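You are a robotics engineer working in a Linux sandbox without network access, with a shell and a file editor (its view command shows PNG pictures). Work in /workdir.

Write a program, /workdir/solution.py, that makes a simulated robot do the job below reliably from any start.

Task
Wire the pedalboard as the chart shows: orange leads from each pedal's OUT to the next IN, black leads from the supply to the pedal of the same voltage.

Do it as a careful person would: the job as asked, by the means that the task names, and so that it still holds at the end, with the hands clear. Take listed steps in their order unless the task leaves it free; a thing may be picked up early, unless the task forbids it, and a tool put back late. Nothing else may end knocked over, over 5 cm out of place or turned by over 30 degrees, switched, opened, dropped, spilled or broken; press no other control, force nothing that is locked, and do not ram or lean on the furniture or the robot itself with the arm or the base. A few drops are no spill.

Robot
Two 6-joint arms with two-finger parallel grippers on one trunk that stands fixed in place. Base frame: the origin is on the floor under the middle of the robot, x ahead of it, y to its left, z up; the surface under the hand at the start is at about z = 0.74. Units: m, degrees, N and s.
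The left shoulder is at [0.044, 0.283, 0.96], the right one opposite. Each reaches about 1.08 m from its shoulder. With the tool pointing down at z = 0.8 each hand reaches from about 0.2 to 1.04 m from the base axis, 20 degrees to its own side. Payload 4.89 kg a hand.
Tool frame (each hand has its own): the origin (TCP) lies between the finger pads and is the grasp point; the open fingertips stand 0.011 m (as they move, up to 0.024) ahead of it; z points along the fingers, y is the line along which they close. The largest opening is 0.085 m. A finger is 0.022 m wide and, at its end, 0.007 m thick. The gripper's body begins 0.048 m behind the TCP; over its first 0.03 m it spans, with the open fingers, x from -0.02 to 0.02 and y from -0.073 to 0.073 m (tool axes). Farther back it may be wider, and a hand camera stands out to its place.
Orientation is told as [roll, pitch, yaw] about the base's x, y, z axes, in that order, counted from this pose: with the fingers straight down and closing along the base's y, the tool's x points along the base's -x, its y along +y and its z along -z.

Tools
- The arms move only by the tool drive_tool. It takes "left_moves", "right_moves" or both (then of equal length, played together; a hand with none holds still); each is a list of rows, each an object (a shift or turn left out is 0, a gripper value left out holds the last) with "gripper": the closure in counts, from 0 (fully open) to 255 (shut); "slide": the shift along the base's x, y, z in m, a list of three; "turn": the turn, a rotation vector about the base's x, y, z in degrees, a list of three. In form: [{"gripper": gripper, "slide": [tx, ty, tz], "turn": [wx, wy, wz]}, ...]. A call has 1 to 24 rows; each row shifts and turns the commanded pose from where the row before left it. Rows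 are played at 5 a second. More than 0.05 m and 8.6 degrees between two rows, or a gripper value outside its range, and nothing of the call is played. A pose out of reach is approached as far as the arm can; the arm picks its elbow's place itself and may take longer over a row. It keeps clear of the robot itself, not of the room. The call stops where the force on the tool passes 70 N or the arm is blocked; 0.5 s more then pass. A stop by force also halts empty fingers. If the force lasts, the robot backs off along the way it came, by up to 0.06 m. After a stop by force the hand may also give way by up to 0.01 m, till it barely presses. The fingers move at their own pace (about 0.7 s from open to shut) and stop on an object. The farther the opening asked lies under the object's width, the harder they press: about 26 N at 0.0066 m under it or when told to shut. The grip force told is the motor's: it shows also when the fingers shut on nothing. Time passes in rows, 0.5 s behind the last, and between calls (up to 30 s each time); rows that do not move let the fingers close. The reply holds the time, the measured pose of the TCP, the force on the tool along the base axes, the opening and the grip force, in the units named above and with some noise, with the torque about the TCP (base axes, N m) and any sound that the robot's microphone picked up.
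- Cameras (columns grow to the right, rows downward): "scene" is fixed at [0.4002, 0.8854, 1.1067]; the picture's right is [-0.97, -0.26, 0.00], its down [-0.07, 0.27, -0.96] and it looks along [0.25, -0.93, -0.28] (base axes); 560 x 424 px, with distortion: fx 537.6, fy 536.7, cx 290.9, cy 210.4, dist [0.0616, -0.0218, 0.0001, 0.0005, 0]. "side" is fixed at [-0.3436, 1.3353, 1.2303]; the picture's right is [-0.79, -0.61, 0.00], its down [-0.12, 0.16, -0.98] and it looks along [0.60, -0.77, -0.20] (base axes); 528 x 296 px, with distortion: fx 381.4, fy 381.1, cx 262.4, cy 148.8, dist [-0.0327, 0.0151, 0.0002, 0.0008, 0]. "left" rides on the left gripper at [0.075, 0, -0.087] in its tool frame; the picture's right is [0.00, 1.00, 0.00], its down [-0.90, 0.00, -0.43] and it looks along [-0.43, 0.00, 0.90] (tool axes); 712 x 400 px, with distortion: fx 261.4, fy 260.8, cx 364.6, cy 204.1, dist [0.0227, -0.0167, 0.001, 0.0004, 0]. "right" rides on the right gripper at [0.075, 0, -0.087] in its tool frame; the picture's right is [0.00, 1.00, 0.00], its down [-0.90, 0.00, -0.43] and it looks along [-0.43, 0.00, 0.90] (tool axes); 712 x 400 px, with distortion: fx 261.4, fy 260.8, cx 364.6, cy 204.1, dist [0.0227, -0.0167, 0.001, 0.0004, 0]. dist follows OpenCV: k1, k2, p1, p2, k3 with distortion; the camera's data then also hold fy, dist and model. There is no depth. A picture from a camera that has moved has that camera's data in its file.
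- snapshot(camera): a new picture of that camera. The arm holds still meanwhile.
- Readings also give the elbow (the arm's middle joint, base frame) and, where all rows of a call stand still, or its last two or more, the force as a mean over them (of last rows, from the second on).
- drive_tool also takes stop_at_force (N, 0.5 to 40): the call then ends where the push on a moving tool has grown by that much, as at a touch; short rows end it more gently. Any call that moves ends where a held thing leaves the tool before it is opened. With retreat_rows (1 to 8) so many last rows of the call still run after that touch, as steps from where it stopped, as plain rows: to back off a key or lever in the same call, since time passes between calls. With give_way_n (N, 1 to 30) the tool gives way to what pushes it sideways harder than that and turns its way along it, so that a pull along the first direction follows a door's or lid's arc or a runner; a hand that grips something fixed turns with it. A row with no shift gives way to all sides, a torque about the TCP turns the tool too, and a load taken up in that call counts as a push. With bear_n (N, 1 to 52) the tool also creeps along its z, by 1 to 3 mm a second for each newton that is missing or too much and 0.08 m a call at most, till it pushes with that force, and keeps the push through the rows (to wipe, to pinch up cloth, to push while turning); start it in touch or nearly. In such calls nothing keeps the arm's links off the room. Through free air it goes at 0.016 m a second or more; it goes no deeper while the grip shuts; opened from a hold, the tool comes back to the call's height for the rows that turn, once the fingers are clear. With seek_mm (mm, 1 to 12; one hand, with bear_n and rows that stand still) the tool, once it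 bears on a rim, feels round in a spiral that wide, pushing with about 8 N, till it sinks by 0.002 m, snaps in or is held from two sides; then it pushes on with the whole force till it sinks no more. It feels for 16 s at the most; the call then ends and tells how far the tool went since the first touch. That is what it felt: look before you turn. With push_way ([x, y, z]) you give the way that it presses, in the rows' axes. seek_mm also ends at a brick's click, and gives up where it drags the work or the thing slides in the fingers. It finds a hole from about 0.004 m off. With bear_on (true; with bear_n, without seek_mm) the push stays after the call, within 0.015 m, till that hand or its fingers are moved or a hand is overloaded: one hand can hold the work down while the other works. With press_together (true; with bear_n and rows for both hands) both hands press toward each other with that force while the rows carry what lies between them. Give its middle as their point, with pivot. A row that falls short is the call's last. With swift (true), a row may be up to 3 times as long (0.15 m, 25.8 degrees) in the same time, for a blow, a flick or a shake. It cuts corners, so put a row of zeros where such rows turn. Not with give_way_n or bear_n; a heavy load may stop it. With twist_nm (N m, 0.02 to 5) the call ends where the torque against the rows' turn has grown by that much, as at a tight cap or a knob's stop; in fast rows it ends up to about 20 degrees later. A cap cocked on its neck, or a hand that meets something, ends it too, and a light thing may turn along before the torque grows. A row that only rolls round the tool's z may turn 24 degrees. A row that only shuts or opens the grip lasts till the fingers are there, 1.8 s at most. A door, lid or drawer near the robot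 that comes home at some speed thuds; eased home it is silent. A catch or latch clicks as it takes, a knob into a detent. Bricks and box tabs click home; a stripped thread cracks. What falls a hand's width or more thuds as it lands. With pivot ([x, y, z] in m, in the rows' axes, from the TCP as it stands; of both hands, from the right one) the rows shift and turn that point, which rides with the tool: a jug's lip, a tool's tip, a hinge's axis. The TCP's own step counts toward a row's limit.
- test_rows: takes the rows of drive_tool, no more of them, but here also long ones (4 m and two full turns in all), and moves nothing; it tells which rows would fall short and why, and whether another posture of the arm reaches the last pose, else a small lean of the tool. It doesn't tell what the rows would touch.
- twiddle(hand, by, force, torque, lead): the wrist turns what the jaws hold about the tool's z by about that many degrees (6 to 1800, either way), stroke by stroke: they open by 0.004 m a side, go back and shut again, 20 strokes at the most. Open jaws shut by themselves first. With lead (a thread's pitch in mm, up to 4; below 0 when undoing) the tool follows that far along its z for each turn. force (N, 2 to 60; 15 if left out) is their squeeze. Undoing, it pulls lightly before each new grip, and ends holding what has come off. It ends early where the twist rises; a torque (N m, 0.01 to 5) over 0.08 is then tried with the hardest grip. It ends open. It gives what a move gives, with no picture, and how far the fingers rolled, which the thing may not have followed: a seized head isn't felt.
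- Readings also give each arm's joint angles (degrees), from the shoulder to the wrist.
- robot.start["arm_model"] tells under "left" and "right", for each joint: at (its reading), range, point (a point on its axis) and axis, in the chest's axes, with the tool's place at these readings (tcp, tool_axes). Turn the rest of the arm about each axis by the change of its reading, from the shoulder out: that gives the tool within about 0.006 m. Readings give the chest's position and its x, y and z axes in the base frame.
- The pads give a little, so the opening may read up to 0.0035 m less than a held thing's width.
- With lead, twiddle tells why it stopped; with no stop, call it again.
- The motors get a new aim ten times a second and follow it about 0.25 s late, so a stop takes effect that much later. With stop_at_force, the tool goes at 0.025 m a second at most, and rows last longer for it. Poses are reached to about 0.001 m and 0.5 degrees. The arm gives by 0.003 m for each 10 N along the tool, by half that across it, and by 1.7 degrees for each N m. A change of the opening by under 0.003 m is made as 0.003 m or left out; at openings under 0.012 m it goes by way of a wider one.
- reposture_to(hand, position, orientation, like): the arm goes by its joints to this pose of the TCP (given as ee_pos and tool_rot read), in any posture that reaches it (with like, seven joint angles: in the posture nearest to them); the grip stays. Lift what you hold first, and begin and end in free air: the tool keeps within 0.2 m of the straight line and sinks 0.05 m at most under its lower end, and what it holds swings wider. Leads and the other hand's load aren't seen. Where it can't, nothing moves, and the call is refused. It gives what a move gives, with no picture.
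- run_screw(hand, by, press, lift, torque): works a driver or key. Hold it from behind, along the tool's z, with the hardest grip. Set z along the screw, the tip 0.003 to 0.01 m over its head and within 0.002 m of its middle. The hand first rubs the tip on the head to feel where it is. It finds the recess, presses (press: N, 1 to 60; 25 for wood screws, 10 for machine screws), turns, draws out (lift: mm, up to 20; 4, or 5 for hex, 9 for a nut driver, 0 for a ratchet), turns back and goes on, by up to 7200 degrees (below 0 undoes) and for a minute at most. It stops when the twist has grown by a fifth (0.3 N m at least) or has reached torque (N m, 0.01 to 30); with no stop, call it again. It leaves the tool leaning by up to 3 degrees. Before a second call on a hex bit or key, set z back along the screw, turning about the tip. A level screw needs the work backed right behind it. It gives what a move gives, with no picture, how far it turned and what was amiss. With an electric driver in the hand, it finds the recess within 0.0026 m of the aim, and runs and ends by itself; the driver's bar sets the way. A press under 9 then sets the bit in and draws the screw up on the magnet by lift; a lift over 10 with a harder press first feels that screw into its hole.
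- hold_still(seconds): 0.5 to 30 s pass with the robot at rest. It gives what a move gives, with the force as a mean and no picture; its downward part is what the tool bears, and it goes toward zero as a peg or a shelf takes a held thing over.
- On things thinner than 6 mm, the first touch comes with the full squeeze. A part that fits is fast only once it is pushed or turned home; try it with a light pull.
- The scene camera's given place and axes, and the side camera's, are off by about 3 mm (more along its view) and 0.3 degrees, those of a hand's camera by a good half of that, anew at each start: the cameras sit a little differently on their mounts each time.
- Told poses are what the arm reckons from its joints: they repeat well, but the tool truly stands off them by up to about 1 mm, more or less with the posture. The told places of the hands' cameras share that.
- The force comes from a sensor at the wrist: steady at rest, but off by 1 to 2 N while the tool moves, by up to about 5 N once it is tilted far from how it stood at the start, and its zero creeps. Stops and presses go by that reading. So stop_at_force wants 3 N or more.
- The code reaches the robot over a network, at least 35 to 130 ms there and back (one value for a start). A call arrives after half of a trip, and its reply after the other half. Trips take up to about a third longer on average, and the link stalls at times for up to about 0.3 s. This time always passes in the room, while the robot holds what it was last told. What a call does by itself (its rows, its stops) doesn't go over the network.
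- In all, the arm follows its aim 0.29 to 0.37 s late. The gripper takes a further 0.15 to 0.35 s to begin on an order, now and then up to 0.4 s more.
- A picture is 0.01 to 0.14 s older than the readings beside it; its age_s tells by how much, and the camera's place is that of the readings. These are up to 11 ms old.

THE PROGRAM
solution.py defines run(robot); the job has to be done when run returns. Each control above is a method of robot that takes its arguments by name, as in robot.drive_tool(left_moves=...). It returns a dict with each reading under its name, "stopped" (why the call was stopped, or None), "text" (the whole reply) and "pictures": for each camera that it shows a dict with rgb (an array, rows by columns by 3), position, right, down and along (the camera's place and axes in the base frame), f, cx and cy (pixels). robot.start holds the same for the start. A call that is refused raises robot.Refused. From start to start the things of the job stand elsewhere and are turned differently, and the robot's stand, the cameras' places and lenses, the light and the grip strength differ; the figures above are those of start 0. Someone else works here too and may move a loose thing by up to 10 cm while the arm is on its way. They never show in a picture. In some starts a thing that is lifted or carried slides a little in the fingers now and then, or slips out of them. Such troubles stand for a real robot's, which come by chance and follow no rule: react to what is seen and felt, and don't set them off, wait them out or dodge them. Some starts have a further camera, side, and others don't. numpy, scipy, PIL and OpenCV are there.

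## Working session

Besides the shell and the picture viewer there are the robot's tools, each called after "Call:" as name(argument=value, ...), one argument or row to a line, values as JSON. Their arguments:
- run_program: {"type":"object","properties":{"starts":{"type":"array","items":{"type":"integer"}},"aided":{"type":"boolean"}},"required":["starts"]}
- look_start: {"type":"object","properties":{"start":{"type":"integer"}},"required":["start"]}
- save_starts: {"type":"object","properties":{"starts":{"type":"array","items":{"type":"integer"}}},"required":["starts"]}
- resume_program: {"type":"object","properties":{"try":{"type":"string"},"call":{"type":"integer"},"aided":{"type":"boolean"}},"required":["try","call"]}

Start 0 reads:
clock: 0.0
left_ee_pos: [0.511, 0.2311, 1.0781]
left_tool_rot: [0.0, 0.0, 0.0]
left_ft_force: [0.0, 0.0, 0.0]
left_wrist_torque: [0.0, 0.0, 0.0]
left_grip_width: 0.0852
left_grasp_force: 0.1
left_joint angles: [6.8, -2.2, 0.0, 101.7, 99.5, 90.0, 6.8]
left_elbow: [0.0433, 0.415, 1.3849]
right_ee_pos: [0.5583, -0.2282, 1.1112]
right_tool_rot: [0.0, 0.0, -0.1]
right_ft_force: [0.0, 0.0, 0.0]
right_wrist_torque: [0.0, 0.0, 0.0]
right_grip_width: 0.0852
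right_grasp_force: 0.1
right_joint angles: [6.5, 3.5, 0.0, 91.0, 94.5, 90.0, 6.6]
right_elbow: [0.085, -0.4101, 1.3841]
chest position: [0.0001, -0.0001, 0.9601]
chest axes: [[1.0, 0.0, 0.0], [0.0, 1.0, 0.0], [0.0, 0.0, 1.0]]
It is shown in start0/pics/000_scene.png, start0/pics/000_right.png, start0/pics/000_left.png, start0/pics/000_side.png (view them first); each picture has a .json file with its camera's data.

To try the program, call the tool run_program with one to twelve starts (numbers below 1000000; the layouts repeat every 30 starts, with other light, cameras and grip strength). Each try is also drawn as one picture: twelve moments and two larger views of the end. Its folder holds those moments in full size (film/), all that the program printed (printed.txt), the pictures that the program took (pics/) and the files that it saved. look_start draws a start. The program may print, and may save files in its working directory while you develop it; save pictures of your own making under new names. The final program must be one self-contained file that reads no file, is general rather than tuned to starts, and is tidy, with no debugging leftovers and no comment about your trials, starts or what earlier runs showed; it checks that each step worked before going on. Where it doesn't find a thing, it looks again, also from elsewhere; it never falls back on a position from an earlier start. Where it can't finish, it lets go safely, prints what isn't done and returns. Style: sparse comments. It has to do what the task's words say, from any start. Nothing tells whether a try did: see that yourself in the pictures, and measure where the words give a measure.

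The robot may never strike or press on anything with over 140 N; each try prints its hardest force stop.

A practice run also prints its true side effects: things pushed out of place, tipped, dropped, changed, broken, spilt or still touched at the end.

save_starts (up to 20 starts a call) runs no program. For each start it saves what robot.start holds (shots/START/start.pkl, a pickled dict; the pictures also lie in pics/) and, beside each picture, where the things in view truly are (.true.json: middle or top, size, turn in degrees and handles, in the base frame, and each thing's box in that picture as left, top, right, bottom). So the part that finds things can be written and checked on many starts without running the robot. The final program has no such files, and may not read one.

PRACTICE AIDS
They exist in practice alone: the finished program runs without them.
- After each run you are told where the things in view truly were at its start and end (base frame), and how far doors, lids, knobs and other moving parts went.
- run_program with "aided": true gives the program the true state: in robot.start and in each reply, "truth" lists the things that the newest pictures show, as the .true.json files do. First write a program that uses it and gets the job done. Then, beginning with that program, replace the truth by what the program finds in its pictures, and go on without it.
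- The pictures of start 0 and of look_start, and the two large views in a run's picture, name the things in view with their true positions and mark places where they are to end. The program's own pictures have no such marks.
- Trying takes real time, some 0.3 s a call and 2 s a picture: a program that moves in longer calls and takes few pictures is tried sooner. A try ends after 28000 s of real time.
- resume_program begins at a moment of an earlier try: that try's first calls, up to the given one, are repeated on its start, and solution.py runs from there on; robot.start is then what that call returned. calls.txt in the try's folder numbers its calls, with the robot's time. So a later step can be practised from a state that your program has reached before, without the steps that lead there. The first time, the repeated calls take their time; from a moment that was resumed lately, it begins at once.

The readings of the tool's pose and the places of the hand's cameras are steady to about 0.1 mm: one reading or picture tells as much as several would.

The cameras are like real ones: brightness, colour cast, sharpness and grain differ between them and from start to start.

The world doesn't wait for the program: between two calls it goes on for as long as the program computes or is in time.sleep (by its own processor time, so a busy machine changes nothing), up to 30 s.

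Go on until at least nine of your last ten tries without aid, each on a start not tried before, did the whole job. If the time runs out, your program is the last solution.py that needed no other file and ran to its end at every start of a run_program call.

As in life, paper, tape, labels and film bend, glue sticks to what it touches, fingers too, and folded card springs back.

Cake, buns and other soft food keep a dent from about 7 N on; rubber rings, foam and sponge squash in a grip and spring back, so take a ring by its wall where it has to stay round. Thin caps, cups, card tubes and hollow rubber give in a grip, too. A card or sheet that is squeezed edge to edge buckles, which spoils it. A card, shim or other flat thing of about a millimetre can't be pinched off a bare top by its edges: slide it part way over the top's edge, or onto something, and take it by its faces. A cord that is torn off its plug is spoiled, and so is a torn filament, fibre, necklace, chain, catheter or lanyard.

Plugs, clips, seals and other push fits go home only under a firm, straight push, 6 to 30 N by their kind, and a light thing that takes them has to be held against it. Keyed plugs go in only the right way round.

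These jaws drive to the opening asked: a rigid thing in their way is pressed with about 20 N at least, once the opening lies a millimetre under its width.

```bash
cd /workdir; ls -laR . | head -50; for f in start0/pics/*.json; do echo $f; cat $f; echo; done; nproc; python3 -c "import cv2, numpy, scipy; print(cv2.__version__, numpy.__version__, scipy.__version__)"
```

```text
.:
total 16
drwxr-xr-x  4 agent agent 4096 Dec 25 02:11 .
drwxr-xr-x 22 root  root  4096 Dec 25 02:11 ..
drwxr-xr-x  2 agent agent 4096 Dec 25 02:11 pics
drwxr-xr-x  3 agent agent 4096 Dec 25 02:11 start0

./pics:
total 8
drwxr-xr-x 2 agent agent 4096 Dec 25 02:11 .
drwxr-xr-x 4 agent agent 4096 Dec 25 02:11 ..

./start0:
total 12
drwxr-xr-x 3 agent agent 4096 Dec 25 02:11 .
drwxr-xr-x 4 agent agent 4096 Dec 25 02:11 ..
drwxr-xr-x 2 agent agent 4096 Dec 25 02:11 pics

./start0/pics:
total 1304
drwxr-xr-x 2 agent agent   4096 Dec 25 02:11 .
drwxr-xr-x 3 agent agent   4096 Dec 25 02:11 ..
-rw-r--r-- 1 agent agent    273 Jan  1  1970 000_left.json
-rw-r--r-- 1 agent agent 400259 Jan  1  1970 000_left.png
-rw-r--r-- 1 agent agent    272 Jan  1  1970 000_right.json
-rw-r--r-- 1 agent agent 344794 Jan  1  1970 000_right.png
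-rw-r--r-- 1 agent agent    276 Jan  1  1970 000_scene.json
-rw-r--r-- 1 agent agent 360060 Jan  1  1970 000_scene.png
-rw-r--r-- 1 agent agent    275 Jan  1  1970 000_side.json
-rw-r--r-- 1 agent agent 198139 Jan  1  1970 000_side.png
start0/pics/000_left.json
{"position": [0.4369, 0.2311, 1.1654], "right": [-0.0013, 1.0, -0.002], "down": [0.9032, 0.0021, 0.4293], "along": [0.4293, -0.0013, -0.9032], "f": 261.4, "cx": 364.6, "cy": 204.1, "fy": 260.8, "dist": [0.0227, -0.0167, 0.001, 0.0004, 0], "model": "radial", "age_s": 0.044}
start0/pics/000_right.json
{"position": [0.4835, -0.2277, 1.1983], "right": [-0.0, 1.0, -0.0014], "down": [0.9034, 0.0005, 0.4288], "along": [0.4288, -0.0012, -0.9034], "f": 261.4, "cx": 364.6, "cy": 204.1, "fy": 260.8, "dist": [0.0227, -0.0167, 0.001, 0.0004, 0], "model": "radial", "age_s": 0.026}
start0/pics/000_scene.json
{"position": [0.4002, 0.8854, 1.1067], "right": [-0.9658, -0.2593, 0.0], "down": [-0.0728, 0.2712, -0.9598], "along": [0.2488, -0.927, -0.2808], "f": 537.6, "cx": 290.9, "cy": 210.4, "fy": 536.7, "dist": [0.0616, -0.0218, 0.0001, 0.0005, 0], "model": "radial", "age_s": 0.039}
start0/pics/000_side.json
{"position": [-0.3436, 1.3353, 1.2303], "right": [-0.7901, -0.613, 0.0], "down": [-0.121, 0.156, -0.9803], "along": [0.6009, -0.7745, -0.1974], "f": 381.4, "cx": 262.4, "cy": 148.8, "fy": 381.1, "dist": [-0.0327, 0.0151, 0.0002, 0.0008, 0], "model": "radial", "age_s": 0.046}
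2
4.12.0 2.3.5 1.16.1
```

View /workdir/start0/pics/000_scene.png

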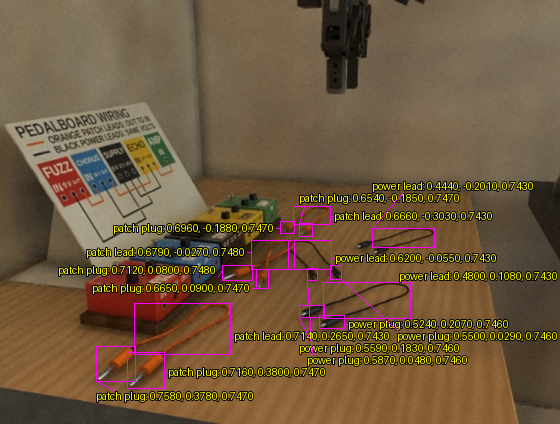

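View /workdir/start0/pics/000_right.png

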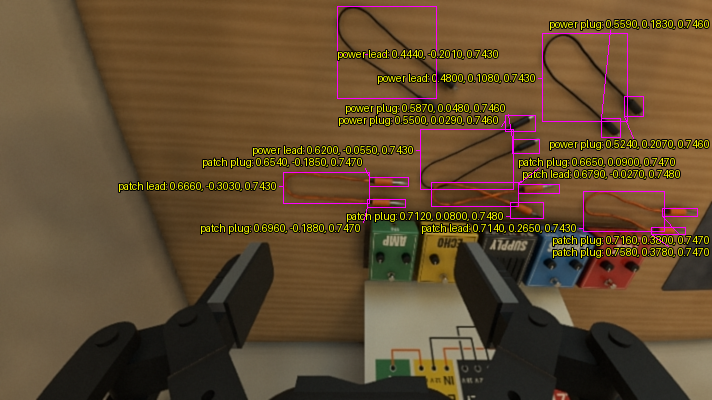

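View /workdir/start0/pics/000_left.png

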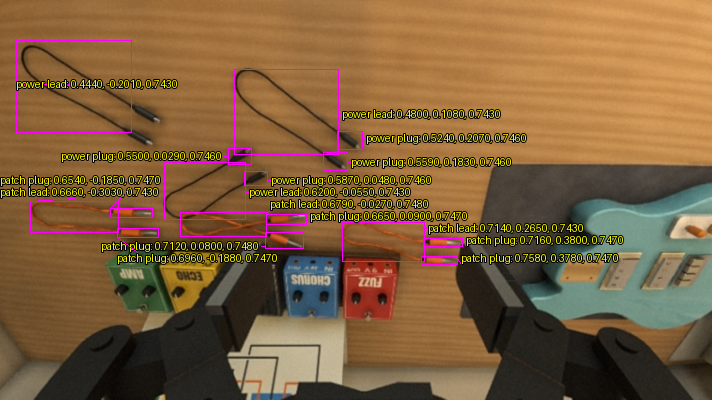

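View /workdir/start0/pics/000_side.png

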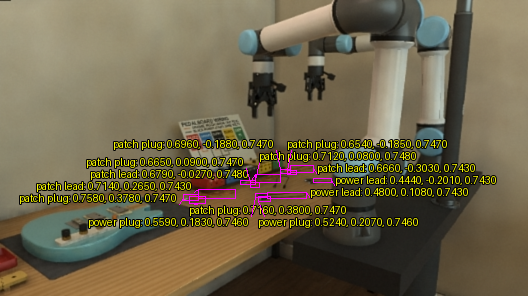

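Call:
save_starts(
  starts=[0,1,2,3,4,5,6,7,8,9,10,11,12,13,14,15,16,17,18,19],
)

```text
shots/0: start.pkl, pics/000_scene.true.json, pics/000_right.true.json, pics/000_left.true.json, pics/000_side.true.json
shots/1: start.pkl, pics/000_scene.true.json, pics/000_right.true.json, pics/000_left.true.json, pics/000_side.true.json
shots/2: start.pkl, pics/000_scene.true.json, pics/000_right.true.json, pics/000_left.true.json, pics/000_side.true.json
shots/3: start.pkl, pics/000_scene.true.json, pics/000_right.true.json, pics/000_left.true.json, pics/000_side.true.json
shots/4: start.pkl, pics/000_scene.true.json, pics/000_right.true.json, pics/000_left.true.json, pics/000_side.true.json
shots/5: start.pkl, pics/000_scene.true.json, pics/000_right.true.json, pics/000_left.true.json, pics/000_side.true.json
shots/6: start.pkl, pics/000_scene.true.json, pics/000_right.true.json, pics/000_left.true.json, pics/000_side.true.json
shots/7: start.pkl, pics/000_scene.true.json, pics/000_right.true.json, pics/000_left.true.json, pics/000_side.true.json
shots/8: start.pkl, pics/000_scene.true.json, pics/000_right.true.json, pics/000_left.true.json, pics/000_side.true.json
shots/9: start.pkl, pics/000_scene.true.json, pics/000_right.true.json, pics/000_left.true.json, pics/000_side.true.json
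shots/10: start.pkl, pics/000_scene.true.json, pics/000_right.true.json, pics/000_left.true.json, pics/000_side.true.json
shots/11: start.pkl, pics/000_scene.true.json, pics/000_right.true.json, pics/000_left.true.json, pics/000_side.true.json
shots/12: start.pkl, pics/000_scene.true.json, pics/000_right.true.json, pics/000_left.true.json, pics/000_side.true.json
shots/13: start.pkl, pics/000_scene.true.json, pics/000_right.true.json, pics/000_left.true.json, pics/000_side.true.json
shots/14: start.pkl, pics/000_scene.true.json, pics/000_right.true.json, pics/000_left.true.json, pics/000_side.true.json
shots/15: start.pkl, pics/000_scene.true.json, pics/000_right.true.json, pics/000_left.true.json, pics/000_side.true.json
shots/16: start.pkl, pics/000_scene.true.json, pics/000_right.true.json, pics/000_left.true.json, pics/000_side.true.json
shots/17: start.pkl, pics/000_scene.true.json, pics/000_right.true.json, pics/000_left.true.json, pics/000_side.true.json
shots/18: start.pkl, pics/000_scene.true.json, pics/000_right.true.json, pics/000_left.true.json, pics/000_side.true.json
shots/19: start.pkl, pics/000_scene.true.json, pics/000_right.true.json, pics/000_left.true.json, pics/000_side.true.json
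```

Call:
save_starts(
  starts=[20,21,22,23,24,25,26,27,28,29],
)

```text
shots/20: start.pkl, pics/000_scene.true.json, pics/000_right.true.json, pics/000_left.true.json, pics/000_side.true.json
shots/21: start.pkl, pics/000_scene.true.json, pics/000_right.true.json, pics/000_left.true.json, pics/000_side.true.json
shots/22: start.pkl, pics/000_scene.true.json, pics/000_right.true.json, pics/000_left.true.json, pics/000_side.true.json
shots/23: start.pkl, pics/000_scene.true.json, pics/000_right.true.json, pics/000_left.true.json, pics/000_side.true.json
shots/24: start.pkl, pics/000_scene.true.json, pics/000_right.true.json, pics/000_left.true.json, pics/000_side.true.json
shots/25: start.pkl, pics/000_scene.true.json, pics/000_right.true.json, pics/000_left.true.json, pics/000_side.true.json
shots/26: start.pkl, pics/000_scene.true.json, pics/000_right.true.json, pics/000_left.true.json, pics/000_side.true.json
shots/27: start.pkl, pics/000_scene.true.json, pics/000_right.true.json, pics/000_left.true.json, pics/000_side.true.json
shots/28: start.pkl, pics/000_scene.true.json, pics/000_right.true.json, pics/000_left.true.json, pics/000_side.true.json
shots/29: start.pkl, pics/000_scene.true.json, pics/000_right.true.json, pics/000_left.true.json, pics/000_side.true.json
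```

```bash
cd /workdir; ls -R shots/0; for f in shots/0/pics/*.true.json; do echo $f; cat $f; echo; done; python3 -c "
import pickle
s=pickle.load(open('shots/0/start.pkl','rb'))
for k,v in s.items():
    if k=='pictures':
        for c,p in v.items(): print(c,{a:(b if a!='rgb' else b.shape) for a,b in p.items()})
    else: print(k,repr(v))
"
```

```text
shots/0:
pics
start.pkl

shots/0/pics:
000_left.json
000_left.png
000_left.true.json
000_right.json
000_right.png
000_right.true.json
000_scene.json
000_scene.png
000_scene.true.json
000_side.json
000_side.png
000_side.true.json
shots/0/pics/000_left.true.json
{"time_s": 0.0, "things": [{"name": "patch lead", "centre": [0.714, 0.265, 0.743], "corners": [[0.681, 0.204, 0.742], [0.71, 0.194, 0.742], [0.756, 0.344, 0.747], [0.714, 0.346, 0.747]], "top_z": 0.747, "box": [342, 222, 424, 261]}, {"name": "patch plug", "centre": [0.716, 0.38, 0.747], "size": [0.014, 0.014, 0.072], "yaw": 1.0, "tilt": 90, "foot_top_z": [0.74, 0.754], "box": [423, 238, 462, 246]}, {"name": "patch plug", "centre": [0.758, 0.378, 0.747], "size": [0.014, 0.014, 0.072], "yaw": 4.0, "tilt": 90, "foot_top_z": [0.74, 0.754], "box": [421, 256, 457, 264]}, {"name": "patch lead", "centre": [0.679, -0.027, 0.748], "corners": [[0.663, -0.096, 0.745], [0.69, -0.098, 0.747], [0.699, 0.049, 0.747], [0.671, 0.056, 0.747]], "top_z": 0.751, "box": [180, 212, 266, 236]}, {"name": "patch plug", "centre": [0.665, 0.09, 0.747], "size": [0.014, 0.014, 0.072], "yaw": -170.0, "tilt": 90, "foot_top_z": [0.739, 0.755], "box": [266, 214, 306, 224]}, {"name": "patch plug", "centre": [0.712, 0.08, 0.748], "size": [0.014, 0.014, 0.072], "yaw": 173.0, "tilt": 92, "foot_top_z": [0.739, 0.757], "box": [265, 232, 303, 248]}, {"name": "patch lead", "centre": [0.666, -0.303, 0.743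], "corners": [[0.645, -0.371, 0.742], [0.676, -0.373, 0.742], [0.693, -0.222, 0.747], [0.651, -0.219, 0.747]], "top_z": 0.747, "box": [30, 201, 118, 232]}, {"name": "patch plug", "centre": [0.654, -0.185, 0.747], "size": [0.014, 0.014, 0.072], "yaw": 3.0, "tilt": 90, "foot_top_z": [0.74, 0.754], "box": [110, 208, 152, 217]}, {"name": "patch plug", "centre": [0.696, -0.188, 0.747], "size": [0.014, 0.014, 0.072], "yaw": 142.0, "tilt": 90, "foot_top_z": [0.74, 0.754], "box": [117, 228, 158, 237]}, {"name": "power lead", "centre": [0.48, 0.108, 0.743], "corners": [[0.426, 0.058, 0.742], [0.452, 0.043, 0.742], [0.547, 0.166, 0.746], [0.512, 0.19, 0.746]], "top_z": 0.746, "box": [234, 69, 338, 154]}, {"name": "power plug", "centre": [0.524, 0.207, 0.746], "size": [0.012, 0.012, 0.046], "yaw": -9.0, "tilt": 90, "foot_top_z": [0.74, 0.752], "box": [337, 131, 362, 149]}, {"name": "power plug", "centre": [0.559, 0.183, 0.746], "size": [0.012, 0.012, 0.046], "yaw": -30.0, "tilt": 90, "foot_top_z": [0.74, 0.752], "box": [323, 152, 347, 170]}, {"name": "power lead", "centre": [0.62, -0.055, 0.743], "corners": [[0.56, 0.01, 0.746], [0.641, -0.125, 0.742], [0.667, -0.109, 0.742], [0.596, 0.029, 0.746]], "top_z": 0.746, "box": [164, 162, 245, 219]}, {"name": "power plug", "centre": [0.55, 0.029, 0.746], "size": [0.012, 0.012, 0.046], "yaw": 40.0, "tilt": 90, "foot_top_z": [0.74, 0.752], "box": [228, 148, 251, 164]}, {"name": "power plug", "centre": [0.587, 0.048, 0.746], "size": [0.012, 0.012, 0.046], "yaw": -162.0, "tilt": 90, "foot_top_z": [0.74, 0.752], "box": [244, 171, 267, 185]}, {"name": "power lead", "centre": [0.444, -0.201, 0.743], "corners": [[0.39, -0.247, 0.742], [0.418, -0.266, 0.742], [0.509, -0.141, 0.746], [0.474, -0.118, 0.746]], "top_z": 0.746, "box": [16, 40, 131, 132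]}]}
shots/0/pics/000_right.true.json
{"time_s": 0.0, "things": [{"name": "patch lead", "centre": [0.714, 0.265, 0.743], "corners": [[0.681, 0.204, 0.742], [0.71, 0.194, 0.742], [0.756, 0.344, 0.747], [0.714, 0.346, 0.747]], "top_z": 0.747, "box": [583, 191, 664, 231]}, {"name": "patch plug", "centre": [0.716, 0.38, 0.747], "size": [0.014, 0.014, 0.072], "yaw": 1.0, "tilt": 90, "foot_top_z": [0.74, 0.754], "box": [662, 208, 697, 216]}, {"name": "patch plug", "centre": [0.758, 0.378, 0.747], "size": [0.014, 0.014, 0.072], "yaw": 4.0, "tilt": 90, "foot_top_z": [0.74, 0.754], "box": [651, 227, 685, 234]}, {"name": "patch lead", "centre": [0.679, -0.027, 0.748], "corners": [[0.663, -0.096, 0.745], [0.69, -0.098, 0.747], [0.699, 0.049, 0.747], [0.671, 0.056, 0.747]], "top_z": 0.751, "box": [431, 182, 518, 206]}, {"name": "patch plug", "centre": [0.665, 0.09, 0.747], "size": [0.014, 0.014, 0.072], "yaw": -170.0, "tilt": 90, "foot_top_z": [0.739, 0.755], "box": [518, 184, 559, 193]}, {"name": "patch plug", "centre": [0.712, 0.08, 0.748], "size": [0.014, 0.014, 0.072], "yaw": 173.0, "tilt": 92, "foot_top_z": [0.739, 0.757], "box": [510, 202, 543, 218]}, {"name": "patch lead", "centre": [0.666, -0.303, 0.743], "corners": [[0.645, -0.371, 0.742], [0.676, -0.373, 0.742], [0.693, -0.222, 0.747], [0.651, -0.219, 0.747]], "top_z": 0.747, "box": [283, 172, 369, 203]}, {"name": "patch plug", "centre": [0.654, -0.185, 0.747], "size": [0.014, 0.014, 0.072], "yaw": 3.0, "tilt": 90, "foot_top_z": [0.74, 0.754], "box": [369, 177, 408, 186]}, {"name": "patch plug", "centre": [0.696, -0.188, 0.747], "size": [0.014, 0.014, 0.072], "yaw": 142.0, "tilt": 90, "foot_top_z": [0.74, 0.754], "box": [367, 199, 405, 207]}, {"name": "power lead", "centre": [0.48, 0.108, 0.743], "corners": [[0.426, 0.058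, 0.742], [0.452, 0.043, 0.742], [0.547, 0.166, 0.746], [0.512, 0.19, 0.746]], "top_z": 0.746, "box": [542, 33, 627, 121]}, {"name": "power plug", "centre": [0.524, 0.207, 0.746], "size": [0.012, 0.012, 0.046], "yaw": -9.0, "tilt": 90, "foot_top_z": [0.74, 0.752], "box": [624, 96, 643, 116]}, {"name": "power plug", "centre": [0.559, 0.183, 0.746], "size": [0.012, 0.012, 0.046], "yaw": -30.0, "tilt": 90, "foot_top_z": [0.74, 0.752], "box": [601, 118, 620, 137]}, {"name": "power lead", "centre": [0.62, -0.055, 0.743], "corners": [[0.56, 0.01, 0.746], [0.641, -0.125, 0.742], [0.667, -0.109, 0.742], [0.596, 0.029, 0.746]], "top_z": 0.746, "box": [420, 129, 513, 189]}, {"name": "power plug", "centre": [0.55, 0.029, 0.746], "size": [0.012, 0.012, 0.046], "yaw": 40.0, "tilt": 90, "foot_top_z": [0.74, 0.752], "box": [505, 115, 535, 131]}, {"name": "power plug", "centre": [0.587, 0.048, 0.746], "size": [0.012, 0.012, 0.046], "yaw": -162.0, "tilt": 90, "foot_top_z": [0.74, 0.752], "box": [512, 139, 539, 153]}, {"name": "power lead", "centre": [0.444, -0.201, 0.743], "corners": [[0.39, -0.247, 0.742], [0.418, -0.266, 0.742], [0.509, -0.141, 0.746], [0.474, -0.118, 0.746]], "top_z": 0.746, "box": [337, 6, 436, 98]}]}
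shots/0/pics/000_scene.true.json
{"time_s": 0.0, "things": [{"name": "patch lead", "centre": [0.714, 0.265, 0.743], "corners": [[0.681, 0.204, 0.742], [0.71, 0.194, 0.742], [0.756, 0.344, 0.747], [0.714, 0.346, 0.747]], "top_z": 0.747, "box": [134, 303, 230, 354]}, {"name": "patch plug", "centre": [0.716, 0.38, 0.747], "size": [0.014, 0.014, 0.072], "yaw": 1.0, "tilt": 90, "foot_top_z": [0.74, 0.754], "box": [127, 352, 164, 388]}, {"name": "patch plug", "centre": [0.758, 0.378, 0.747], "size": [0.014, 0.014, 0.072], "yaw": 4.0, "tilt": 90, "foot_top_z": [0.74, 0.754], "box": [96, 346, 135, 381]}, {"name": "patch lead", "centre": [0.679, -0.027, 0.748], "corners": [[0.663, -0.096, 0.745], [0.69, -0.098, 0.747], [0.699, 0.049, 0.747], [0.671, 0.056, 0.747]], "top_z": 0.751, "box": [251, 240, 294, 269]}, {"name": "patch plug", "centre": [0.665, 0.09, 0.747], "size": [0.014, 0.014, 0.072], "yaw": -170.0, "tilt": 90, "foot_top_z": [0.739, 0.755], "box": [256, 269, 268, 288]}, {"name": "patch plug", "centre": [0.712, 0.08, 0.748], "size": [0.014, 0.014, 0.072], "yaw": 173.0, "tilt": 92, "foot_top_z": [0.739, 0.757], "box": [222, 265, 252, 280]}, {"name": "patch lead", "centre": [0.666, -0.303, 0.743], "corners": [[0.645, -0.371, 0.742], [0.676, -0.373, 0.742], [0.693, -0.222, 0.747], [0.651, -0.219, 0.747]], "top_z": 0.747, "box": [293, 206, 330, 224]}, {"name": "patch plug", "centre": [0.654, -0.185, 0.747], "size": [0.014, 0.014, 0.072], "yaw": 3.0, "tilt": 90, "foot_top_z": [0.74, 0.754], "box": [299, 223, 312, 236]}, {"name": "patch plug", "centre": [0.696, -0.188, 0.747], "size": [0.014, 0.014, 0.072], "yaw": 142.0, "tilt": 90, "foot_top_z": [0.74, 0.754], "box": [280, 221, 294, 233]}, {"name": "power lead", "centre": [0.48, 0.108, 0.743], "corners": [[0.426, 0.058, 0.742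], [0.452, 0.043, 0.742], [0.547, 0.166, 0.746], [0.512, 0.19, 0.746]], "top_z": 0.746, "box": [323, 282, 410, 318]}, {"name": "power plug", "centre": [0.524, 0.207, 0.746], "size": [0.012, 0.012, 0.046], "yaw": -9.0, "tilt": 90, "foot_top_z": [0.74, 0.752], "box": [319, 315, 344, 328]}, {"name": "power plug", "centre": [0.559, 0.183, 0.746], "size": [0.012, 0.012, 0.046], "yaw": -30.0, "tilt": 90, "foot_top_z": [0.74, 0.752], "box": [299, 305, 324, 317]}, {"name": "power lead", "centre": [0.62, -0.055, 0.743], "corners": [[0.56, 0.01, 0.746], [0.641, -0.125, 0.742], [0.667, -0.109, 0.742], [0.596, 0.029, 0.746]], "top_z": 0.746, "box": [288, 240, 331, 269]}, {"name": "power plug", "centre": [0.55, 0.029, 0.746], "size": [0.012, 0.012, 0.046], "yaw": 40.0, "tilt": 90, "foot_top_z": [0.74, 0.752], "box": [330, 265, 341, 279]}, {"name": "power plug", "centre": [0.587, 0.048, 0.746], "size": [0.012, 0.012, 0.046], "yaw": -162.0, "tilt": 90, "foot_top_z": [0.74, 0.752], "box": [307, 268, 317, 280]}, {"name": "power lead", "centre": [0.444, -0.201, 0.743], "corners": [[0.39, -0.247, 0.742], [0.418, -0.266, 0.742], [0.509, -0.141, 0.746], [0.474, -0.118, 0.746]], "top_z": 0.746, "box": [372, 228, 434, 247]}]}
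shots/0/pics/000_side.true.json
{"time_s": 0.0, "things": [{"name": "patch lead", "centre": [0.714, 0.265, 0.743], "corners": [[0.681, 0.204, 0.742], [0.71, 0.194, 0.742], [0.756, 0.344, 0.747], [0.714, 0.346, 0.747]], "top_z": 0.747, "box": [198, 189, 235, 198]}, {"name": "patch plug", "centre": [0.716, 0.38, 0.747], "size": [0.014, 0.014, 0.072], "yaw": 1.0, "tilt": 90, "foot_top_z": [0.74, 0.754], "box": [189, 196, 205, 203]}, {"name": "patch plug", "centre": [0.758, 0.378, 0.747], "size": [0.014, 0.014, 0.072], "yaw": 4.0, "tilt": 90, "foot_top_z": [0.74, 0.754], "box": [183, 194, 198, 200]}, {"name": "patch lead", "centre": [0.679, -0.027, 0.748], "corners": [[0.663, -0.096, 0.745], [0.69, -0.098, 0.747], [0.699, 0.049, 0.747], [0.671, 0.056, 0.747]], "top_z": 0.751, "box": [255, 174, 280, 182]}, {"name": "patch plug", "centre": [0.665, 0.09, 0.747], "size": [0.014, 0.014, 0.072], "yaw": -170.0, "tilt": 90, "foot_top_z": [0.739, 0.755], "box": [250, 182, 259, 187]}, {"name": "patch plug", "centre": [0.712, 0.08, 0.748], "size": [0.014, 0.014, 0.072], "yaw": 173.0, "tilt": 92, "foot_top_z": [0.739, 0.757], "box": [240, 180, 255, 184]}, {"name": "patch lead", "centre": [0.666, -0.303, 0.743], "corners": [[0.645, -0.371, 0.742], [0.676, -0.373, 0.742], [0.693, -0.222, 0.747], [0.651, -0.219, 0.747]], "top_z": 0.747, "box": [290, 165, 313, 172]}, {"name": "patch plug", "centre": [0.654, -0.185, 0.747], "size": [0.014, 0.014, 0.072], "yaw": 3.0, "tilt": 90, "foot_top_z": [0.74, 0.754], "box": [287, 170, 296, 174]}, {"name": "patch plug", "centre": [0.696, -0.188, 0.747], "size": [0.014, 0.014, 0.072], "yaw": 142.0, "tilt": 90, "foot_top_z": [0.74, 0.754], "box": [280, 169, 290, 173]}, {"name": "power lead", "centre": [0.48, 0.108, 0.743], "corners": [[0.426, 0.058, 0.742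], [0.452, 0.043, 0.742], [0.547, 0.166, 0.746], [0.512, 0.19, 0.746]], "top_z": 0.746, "box": [267, 192, 306, 198]}, {"name": "power plug", "centre": [0.524, 0.207, 0.746], "size": [0.012, 0.012, 0.046], "yaw": -9.0, "tilt": 90, "foot_top_z": [0.74, 0.752], "box": [258, 196, 270, 201]}, {"name": "power plug", "centre": [0.559, 0.183, 0.746], "size": [0.012, 0.012, 0.046], "yaw": -30.0, "tilt": 90, "foot_top_z": [0.74, 0.752], "box": [255, 193, 267, 197]}, {"name": "power lead", "centre": [0.62, -0.055, 0.743], "corners": [[0.56, 0.01, 0.746], [0.641, -0.125, 0.742], [0.667, -0.109, 0.742], [0.596, 0.029, 0.746]], "top_z": 0.746}, {"name": "power plug", "centre": [0.55, 0.029, 0.746], "size": [0.012, 0.012, 0.046], "yaw": 40.0, "tilt": 90, "foot_top_z": [0.74, 0.752]}, {"name": "power plug", "centre": [0.587, 0.048, 0.746], "size": [0.012, 0.012, 0.046], "yaw": -162.0, "tilt": 90, "foot_top_z": [0.74, 0.752]}, {"name": "power lead", "centre": [0.444, -0.201, 0.743], "corners": [[0.39, -0.247, 0.742], [0.418, -0.266, 0.742], [0.509, -0.141, 0.746], [0.474, -0.118, 0.746]], "top_z": 0.746, "box": [313, 178, 331, 182]}]}
stopped None
text 'clock: 0.0\nleft_ee_pos: [0.511, 0.2311, 1.0781]\nleft_tool_rot: [0.0, 0.0, 0.0]\nleft_ft_force: [0.0, 0.0, 0.0]\nleft_wrist_torque: [0.0, 0.0, 0.0]\nleft_grip_width: 0.0852\nleft_grasp_force: 0.1\nleft_joint angles: [6.8, -2.2, 0.0, 101.7, 99.5, 90.0, 6.8]\nleft_elbow: [0.0433, 0.415, 1.3849]\nright_ee_pos: [0.5583, -0.2282, 1.1112]\nright_tool_rot: [0.0, 0.0, -0.1]\nright_ft_force: [0.0, 0.0, 0.0]\nright_wrist_torque: [0.0, 0.0, 0.0]\nright_grip_width: 0.0852\nright_grasp_force: 0.1\nright_joint angles: [6.5, 3.5, 0.0, 91.0, 94.5, 90.0, 6.6]\nright_elbow: [0.085, -0.4101, 1.3841]\nchest position: [0.0001, -0.0001, 0.9601]\nchest axes: [[1.0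, 0.0, 0.0], [0.0, 1.0, 0.0], [0.0, 0.0, 1.0]]'
clock 0.0
left_ee_pos [0.511, 0.2311, 1.0781]
left_tool_rot [0.0, 0.0, 0.0]
left_ft_force [0.0, 0.0, 0.0]
left_wrist_torque [0.0, 0.0, 0.0]
left_grip_width 0.0852
left_grasp_force 0.1
left_joint angles [6.8, -2.2, 0.0, 101.7, 99.5, 90.0, 6.8]
left_elbow [0.0433, 0.415, 1.3849]
right_ee_pos [0.5583, -0.2282, 1.1112]
right_tool_rot [0.0, 0.0, -0.1]
right_ft_force [0.0, 0.0, 0.0]
right_wrist_torque [0.0, 0.0, 0.0]
right_grip_width 0.0852
right_grasp_force 0.1
right_joint angles [6.5, 3.5, 0.0, 91.0, 94.5, 90.0, 6.6]
right_elbow [0.085, -0.4101, 1.3841]
chest position [0.0001, -0.0001, 0.9601]
chest axes [[1.0, 0.0, 0.0], [0.0, 1.0, 0.0], [0.0, 0.0, 1.0]]
scene {'position': array([0.4002, 0.8854, 1.1067]), 'right': array([-0.9658, -0.2593,  0.    ]), 'down': array([-0.0728,  0.2712, -0.9598]), 'along': array([ 0.2488, -0.927 , -0.2808]), 'f': 537.6, 'cx': 290.9, 'cy': 210.4, 'fy': 536.7, 'dist': array([ 0.0616, -0.0218,  0.0001,  0.0005,  0.    ]), 'model': 'radial', 'age_s': 0.039, 'rgb': (424, 560, 3)}
right {'position': array([ 0.4835, -0.2277,  1.1983]), 'right': array([-0.    ,  1.    , -0.0014]), 'down': array([9.034e-01, 5.000e-04, 4.288e-01]), 'along': array([ 0.4288, -0.0012, -0.9034]), 'f': 261.4, 'cx': 364.6, 'cy': 204.1, 'fy': 260.8, 'dist': array([ 0.0227, -0.0167,  0.001 ,  0.0004,  0.    ]), 'model': 'radial', 'age_s': 0.026, 'rgb': (400, 712, 3)}
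left {'position': array([0.4369, 0.2311, 1.1654]), 'right': array([-0.0013,  1.    , -0.002 ]), 'down': array([0.9032, 0.0021, 0.4293]), 'along': array([ 0.4293, -0.0013, -0.9032]), 'f': 261.4, 'cx': 364.6, 'cy': 204.1, 'fy': 260.8, 'dist': array([ 0.0227, -0.0167,  0.001 ,  0.0004,  0.    ]), 'model': 'radial', 'age_s': 0.044, 'rgb': (400, 712, 3)}
side {'position': array([-0.3436,  1.3353,  1.2303]), 'right': array([-0.7901, -0.613 ,  0.    ]), 'down': array([-0.121 ,  0.156 , -0.9803]), 'along': array([ 0.6009, -0.7745, -0.1974]), 'f': 381.4, 'cx': 262.4, 'cy': 148.8, 'fy': 381.1, 'dist': array([-0.0327,  0.0151,  0.0002,  0.0008,  0.    ]), 'model': 'radial', 'age_s': 0.046, 'rgb': (296, 528, 3)}
arm_model {'left': {'at': [6.79, -2.25, 0.0, 101.73, 99.5, 89.97, 6.8], 'range': [[-170.0, 170.0], [-95.0, 112.0], [0.0, 0.0], [2.0, 164.0], [-66.0, 273.0], [-170.0, 170.0], [-175.0, 175.0]], 'point': [[0.06, 0.42, 0.0], [0.0437, 0.283, 0.0], [0.0437, 0.283, 0.0], [0.0426, 0.415, 0.4247], [0.4265, 0.3693, 0.3601], [0.4115, 0.2432, 0.3601], [0.5108, 0.2313, 0.2601]], 'axis': [[0.0, 0.0, -1.0], [0.1182, 0.993, 0.0], [0.0, 0.0, 0.0], [0.1182, 0.993, 0.0], [-0.1182, -0.993, 0.0], [0.993, -0.1182, 0.0003], [-0.0002, 0.0006, 1.0]], 'slides': [False, False, False, False, False, False, False], 'tcp': [0.5109, 0.2312, 0.1181], 'tool_axes': [[-1.0, -0.0002, -0.0002], [-0.0002, 1.0, -0.0006], [0.0002, -0.0006, -1.0]]}, 'right': {'at': [6.49, 3.53, 0.0, 91.01, 94.51, 89.99, 6.55], 'range': [[-170.0, 170.0], [-95.0, 112.0], [0.0, 0.0], [2.0, 164.0], [-66.0, 273.0], [-170.0, 170.0], [-175.0, 175.0]], 'point': [[0.06, -0.42, 0.0], [0.0444, -0.2829, 0.0], [0.0444, -0.2829, 0.0], [0.0852, -0.4101, 0.4242], [0.4734, -0.3659, 0.3932], [0.4591, -0.2397, 0.3932], [0.5584, -0.2284, 0.2931]], 'axis':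 [[0.0, 0.0, 1.0], [-0.1131, 0.9936, 0.0], [0.0, 0.0, 0.0], [-0.1131, 0.9936, 0.0], [0.1131, -0.9936, 0.0], [-0.9936, -0.1131, 0.0006], [-0.0006, 0.0001, -1.0]], 'slides': [False, False, False, False, False, False, False], 'tcp': [0.5583, -0.2284, 0.151], 'tool_axes': [[-1.0, 0.001, 0.0006], [0.001, 1.0, 0.0001], [-0.0006, 0.0001, -1.0]]}}
```

```bash
cd /workdir; mkdir -p tmp; cat > tmp/mont.py <<'E'
import pickle,cv2,numpy as np,sys
def mont(ims,cols):
    h=max(i.shape[0] for i in ims); w=max(i.shape[1] for i in ims)
    rows=(len(ims)+cols-1)//cols
    M=np.zeros((rows*h,cols*w,3),np.uint8)
    for k,i in enumerate(ims):
        r,c=divmod(k,cols); M[r*h:r*h+i.shape[0],c*w:c*w+i.shape[1]]=i
    return M
if __name__=='__main__':
  for cam in ['scene','left','right']:
    for b in range(0,30,6):
        ims=[]
        for s in range(b,b+6):
            S=pickle.load(open(f'shots/{s}/start.pkl','rb'))
            im=S['pictures'][cam]['rgb'][:,:,::-1].copy()
            cv2.putText(im,str(s),(5,20),0,0.7,(0,255,255),2)
            ims.append(im)
        cv2.imwrite(f'tmp/m_{cam}_{b}.png',mont(ims,3 if cam=='scene' else 2))
E
python3 tmp/mont.py; python3 - <<'E'
import pickle,json
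for s in range(30):
    S=pickle.load(open(f'/workdir/shots/{s}/start.pkl','rb'))
    print(s,list(S['pictures']),S['left_ee_pos'],S['right_ee_pos'],S['chest position'],[(c,p['rgb'].shape[:2],p['f']) for c,p in S['pictures'].items()], S['pictures']['scene']['position'])
E
```

```text
0 ['scene', 'right', 'left', 'side'] [0.511, 0.2311, 1.0781] [0.5583, -0.2282, 1.1112] [0.0001, -0.0001, 0.9601] [('scene', (424, 560), 537.6), ('right', (400, 712), 261.4), ('left', (400, 712), 261.4), ('side', (296, 528), 381.4)] [0.4002 0.8854 1.1067]
1 ['scene', 'right', 'left', 'side'] [0.543, 0.14, 1.0686] [0.4531, -0.3941, 1.0688] [0.0001, 0.0001, 0.96] [('scene', (424, 560), 572.4), ('right', (400, 712), 261.4), ('left', (400, 712), 261.4), ('side', (296, 528), 348.3)] [-0.2474  0.8143  1.3425]
2 ['scene', 'right', 'left', 'side'] [0.5464, 0.1261, 1.11] [0.5525, -0.336, 1.0178] [-0.0001, 0.0, 0.96] [('scene', (424, 560), 512.2), ('right', (400, 712), 261.4), ('left', (400, 712), 261.4), ('side', (296, 528), 342.3)] [0.1719 0.7067 1.2014]
3 ['scene', 'right', 'left', 'side'] [0.624, 0.2347, 1.0307] [0.7124, -0.3499, 1.031] [-0.0, -0.0002, 0.96] [('scene', (424, 560), 468.8), ('right', (400, 712), 261.4), ('left', (400, 712), 261.4), ('side', (296, 528), 316.0)] [0.1527 0.6715 1.2444]
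4 ['scene', 'right', 'left', 'side'] [0.6256, 0.2067, 1.0543] [0.5142, -0.2232, 1.0948] [-0.0001, 0.0002, 0.9601] [('scene', (424, 560), 517.9), ('right', (400, 712), 261.4), ('left', (400, 712), 261.4), ('side', (296, 528), 351.0)] [0.1559 0.7825 1.1657]
5 ['scene', 'right', 'left', 'side'] [0.5422, 0.142, 1.0831] [0.5464, -0.313, 1.0856] [-0.0001, -0.0001, 0.9599] [('scene', (424, 560), 486.1), ('right', (400, 712), 261.4), ('left', (400, 712), 261.4), ('side', (296, 528), 381.4)] [0.3215 0.7607 1.2154]
6 ['scene', 'right', 'left', 'side'] [0.5496, 0.1088, 1.066] [0.539, -0.36, 1.0135] [0.0001, 0.0, 0.96] [('scene', (424, 560), 494.6), ('right', (400, 712), 261.4), ('left', (400, 712), 261.4), ('side', (296, 528), 367.6)] [0.2187 0.7201 1.2443]
7 ['scene', 'right', 'left', 'side'] [0.5138, 0.2238, 1.0749] [0.6392, -0.1929, 1.0211] [-0.0001, 0.0001, 0.9599] [('scene', (424, 560), 572.4), ('right', (400, 712), 261.4), ('left', (400, 712), 261.4), ('side', (296, 528), 367.4)] [0.0567 0.642  1.3997]
8 ['scene', 'right', 'left', 'side'] [0.6351, 0.2433, 1.0101] [0.558, -0.2516, 1.0643] [0.0, 0.0, 0.9601] [('scene', (424, 560), 511.8), ('right', (400, 712), 261.4), ('left', (400, 712), 261.4), ('side', (296, 528), 336.0)] [0.0681 0.6956 1.2554]
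9 ['scene', 'right', 'left', 'side'] [0.5314, 0.1787, 1.1041] [0.5375, -0.2696, 1.016] [0.0001, 0.0001, 0.96] [('scene', (424, 560), 572.4), ('right', (400, 712), 261.4), ('left', (400, 712), 261.4), ('side', (296, 528), 338.2)] [0.0482 0.9689 1.3207]
10 ['scene', 'right', 'left', 'side'] [0.5358, 0.1659, 1.0444] [0.6474, -0.3456, 1.0081] [0.0, -0.0002, 0.9599] [('scene', (424, 560), 572.4), ('right', (400, 712), 261.4), ('left', (400, 712), 261.4), ('side', (296, 528), 319.3)] [0.0867 1.1516 1.2629]
11 ['scene', 'right', 'left', 'side'] [0.5624, 0.2133, 1.1031] [0.5351, -0.1692, 1.0252] [0.0001, -0.0001, 0.9601] [('scene', (424, 560), 554.1), ('right', (400, 712), 261.4), ('left', (400, 712), 261.4), ('side', (296, 528), 335.5)] [0.279  0.8098 1.1784]
12 ['scene', 'right', 'left', 'side'] [0.6424, 0.2065, 1.0232] [0.5333, -0.3736, 1.0352] [-0.0, 0.0002, 0.9599] [('scene', (424, 560), 474.5), ('right', (400, 712), 261.4), ('left', (400, 712), 261.4), ('side', (296, 528), 316.1)] [0.1709 0.6107 1.2336]
13 ['scene', 'right', 'left', 'side'] [0.6358, 0.2802, 1.0481] [0.5528, -0.2297, 1.0965] [0.0, 0.0, 0.9601] [('scene', (424, 560), 548.4), ('right', (400, 712), 261.4), ('left', (400, 712), 261.4), ('side', (296, 528), 342.1)] [0.2006 0.8064 1.1946]
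14 ['scene', 'right', 'left', 'side'] [0.6216, 0.2859, 1.0737] [0.6274, -0.3241, 1.0336] [0.0002, -0.0, 0.96] [('scene', (424, 560), 449.8), ('right', (400, 712), 261.4), ('left', (400, 712), 261.4), ('side', (296, 528), 357.1)] [0.3752 0.8297 1.2177]
15 ['scene', 'right', 'left', 'side'] [0.603, 0.2051, 1.0134] [0.6751, -0.4199, 1.0692] [0.0, -0.0001, 0.96] [('scene', (424, 560), 516.4), ('right', (400, 712), 261.4), ('left', (400, 712), 261.4), ('side', (296, 528), 373.5)] [-0.0329  0.6327  1.1696]
16 ['scene', 'right', 'left', 'side'] [0.5295, 0.1836, 1.0161] [0.5106, -0.3397, 1.1056] [-0.0001, 0.0001, 0.96] [('scene', (424, 560), 514.8), ('right', (400, 712), 261.4), ('left', (400, 712), 261.4), ('side', (296, 528), 347.6)] [0.1579 0.7286 1.1601]
17 ['scene', 'right', 'left', 'side'] [0.545, 0.1298, 1.0184] [0.5377, -0.2561, 1.0595] [0.0001, 0.0001, 0.9601] [('scene', (424, 560), 572.4), ('right', (400, 712), 261.4), ('left', (400, 712), 261.4), ('side', (296, 528), 381.4)] [-0.1224  0.9661  1.1332]
18 ['scene', 'right', 'left', 'side'] [0.5444, 0.1324, 1.019] [0.685, -0.3959, 1.0154] [0.0, 0.0001, 0.9601] [('scene', (424, 560), 465.6), ('right', (400, 712), 261.4), ('left', (400, 712), 261.4), ('side', (296, 528), 381.4)] [0.2774 0.6344 1.1847]
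19 ['scene', 'right', 'left', 'side'] [0.5473, 0.121, 1.096] [0.4917, -0.268, 1.0761] [-0.0, -0.0002, 0.96] [('scene', (424, 560), 572.4), ('right', (400, 712), 261.4), ('left', (400, 712), 261.4), ('side', (296, 528), 352.1)] [ 0.14   -0.6065  1.3812]
20 ['scene', 'right', 'left', 'side'] [0.5241, 0.1998, 1.0704] [0.6275, -0.2508, 1.06] [-0.0, -0.0, 0.9599] [('scene', (424, 560), 450.5), ('right', (400, 712), 261.4), ('left', (400, 712), 261.4), ('side', (296, 528), 381.4)] [0.2012 0.6756 1.3651]
21 ['scene', 'right', 'left', 'side'] [0.5985, 0.1187, 1.0361] [0.5291, -0.3802, 1.0464] [0.0001, -0.0, 0.96] [('scene', (424, 560), 463.3), ('right', (400, 712), 261.4), ('left', (400, 712), 261.4), ('side', (296, 528), 381.4)] [0.5009 0.7813 1.2374]
22 ['scene', 'right', 'left', 'side'] [0.6365, 0.1629, 1.0509] [0.6325, -0.4637, 1.0605] [-0.0001, 0.0001, 0.96] [('scene', (424, 560), 542.8), ('right', (400, 712), 261.4), ('left', (400, 712), 261.4), ('side', (296, 528), 367.8)] [0.0673 0.6865 1.0851]
23 ['scene', 'right', 'left', 'side'] [0.5512, 0.1028, 1.0888] [0.5888, -0.399, 1.0084] [0.0001, 0.0001, 0.96] [('scene', (424, 560), 572.4), ('right', (400, 712), 261.4), ('left', (400, 712), 261.4), ('side', (296, 528), 381.4)] [0.1818 0.76   1.063 ]
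24 ['scene', 'right', 'left', 'side'] [0.562, 0.2901, 1.1112] [0.5219, -0.2047, 1.0266] [0.0001, -0.0001, 0.9599] [('scene', (424, 560), 553.3), ('right', (400, 712), 261.4), ('left', (400, 712), 261.4), ('side', (296, 528), 381.4)] [-0.0937  0.6443  1.2639]
25 ['scene', 'right', 'left', 'side'] [0.5093, 0.2342, 1.0675] [0.5811, -0.2366, 1.0287] [-0.0001, -0.0001, 0.9601] [('scene', (424, 560), 562.9), ('right', (400, 712), 261.4), ('left', (400, 712), 261.4), ('side', (296, 528), 345.3)] [0.0271 0.6801 1.0745]
26 ['scene', 'right', 'left', 'side'] [0.5089, 0.235, 1.0844] [0.5149, -0.222, 1.0544] [0.0002, -0.0001, 0.96] [('scene', (424, 560), 572.4), ('right', (400, 712), 261.4), ('left', (400, 712), 261.4), ('side', (296, 528), 329.1)] [-0.245   0.8802  1.3051]
27 ['scene', 'right', 'left', 'side'] [0.5452, 0.2937, 1.0516] [0.5262, -0.1938, 1.028] [-0.0001, 0.0002, 0.96] [('scene', (424, 560), 572.4), ('right', (400, 712), 261.4), ('left', (400, 712), 261.4), ('side', (296, 528), 381.4)] [-0.1743  1.8942  1.6899]
28 ['scene', 'right', 'left', 'side'] [0.6119, 0.2942, 1.0537] [0.5803, -0.2712, 1.0142] [0.0, -0.0001, 0.96] [('scene', (424, 560), 486.0), ('right', (400, 712), 261.4), ('left', (400, 712), 261.4), ('side', (296, 528), 381.4)] [0.3843 0.8321 1.294 ]
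29 ['scene', 'right', 'left', 'side'] [0.5496, 0.1101, 1.0831] [0.4946, -0.2634, 1.0809] [0.0001, 0.0001, 0.96] [('scene', (424, 560), 572.4), ('right', (400, 712), 261.4), ('left', (400, 712), 261.4), ('side', (296, 528), 352.1)] [-0.1659  0.9462  1.2973]
```

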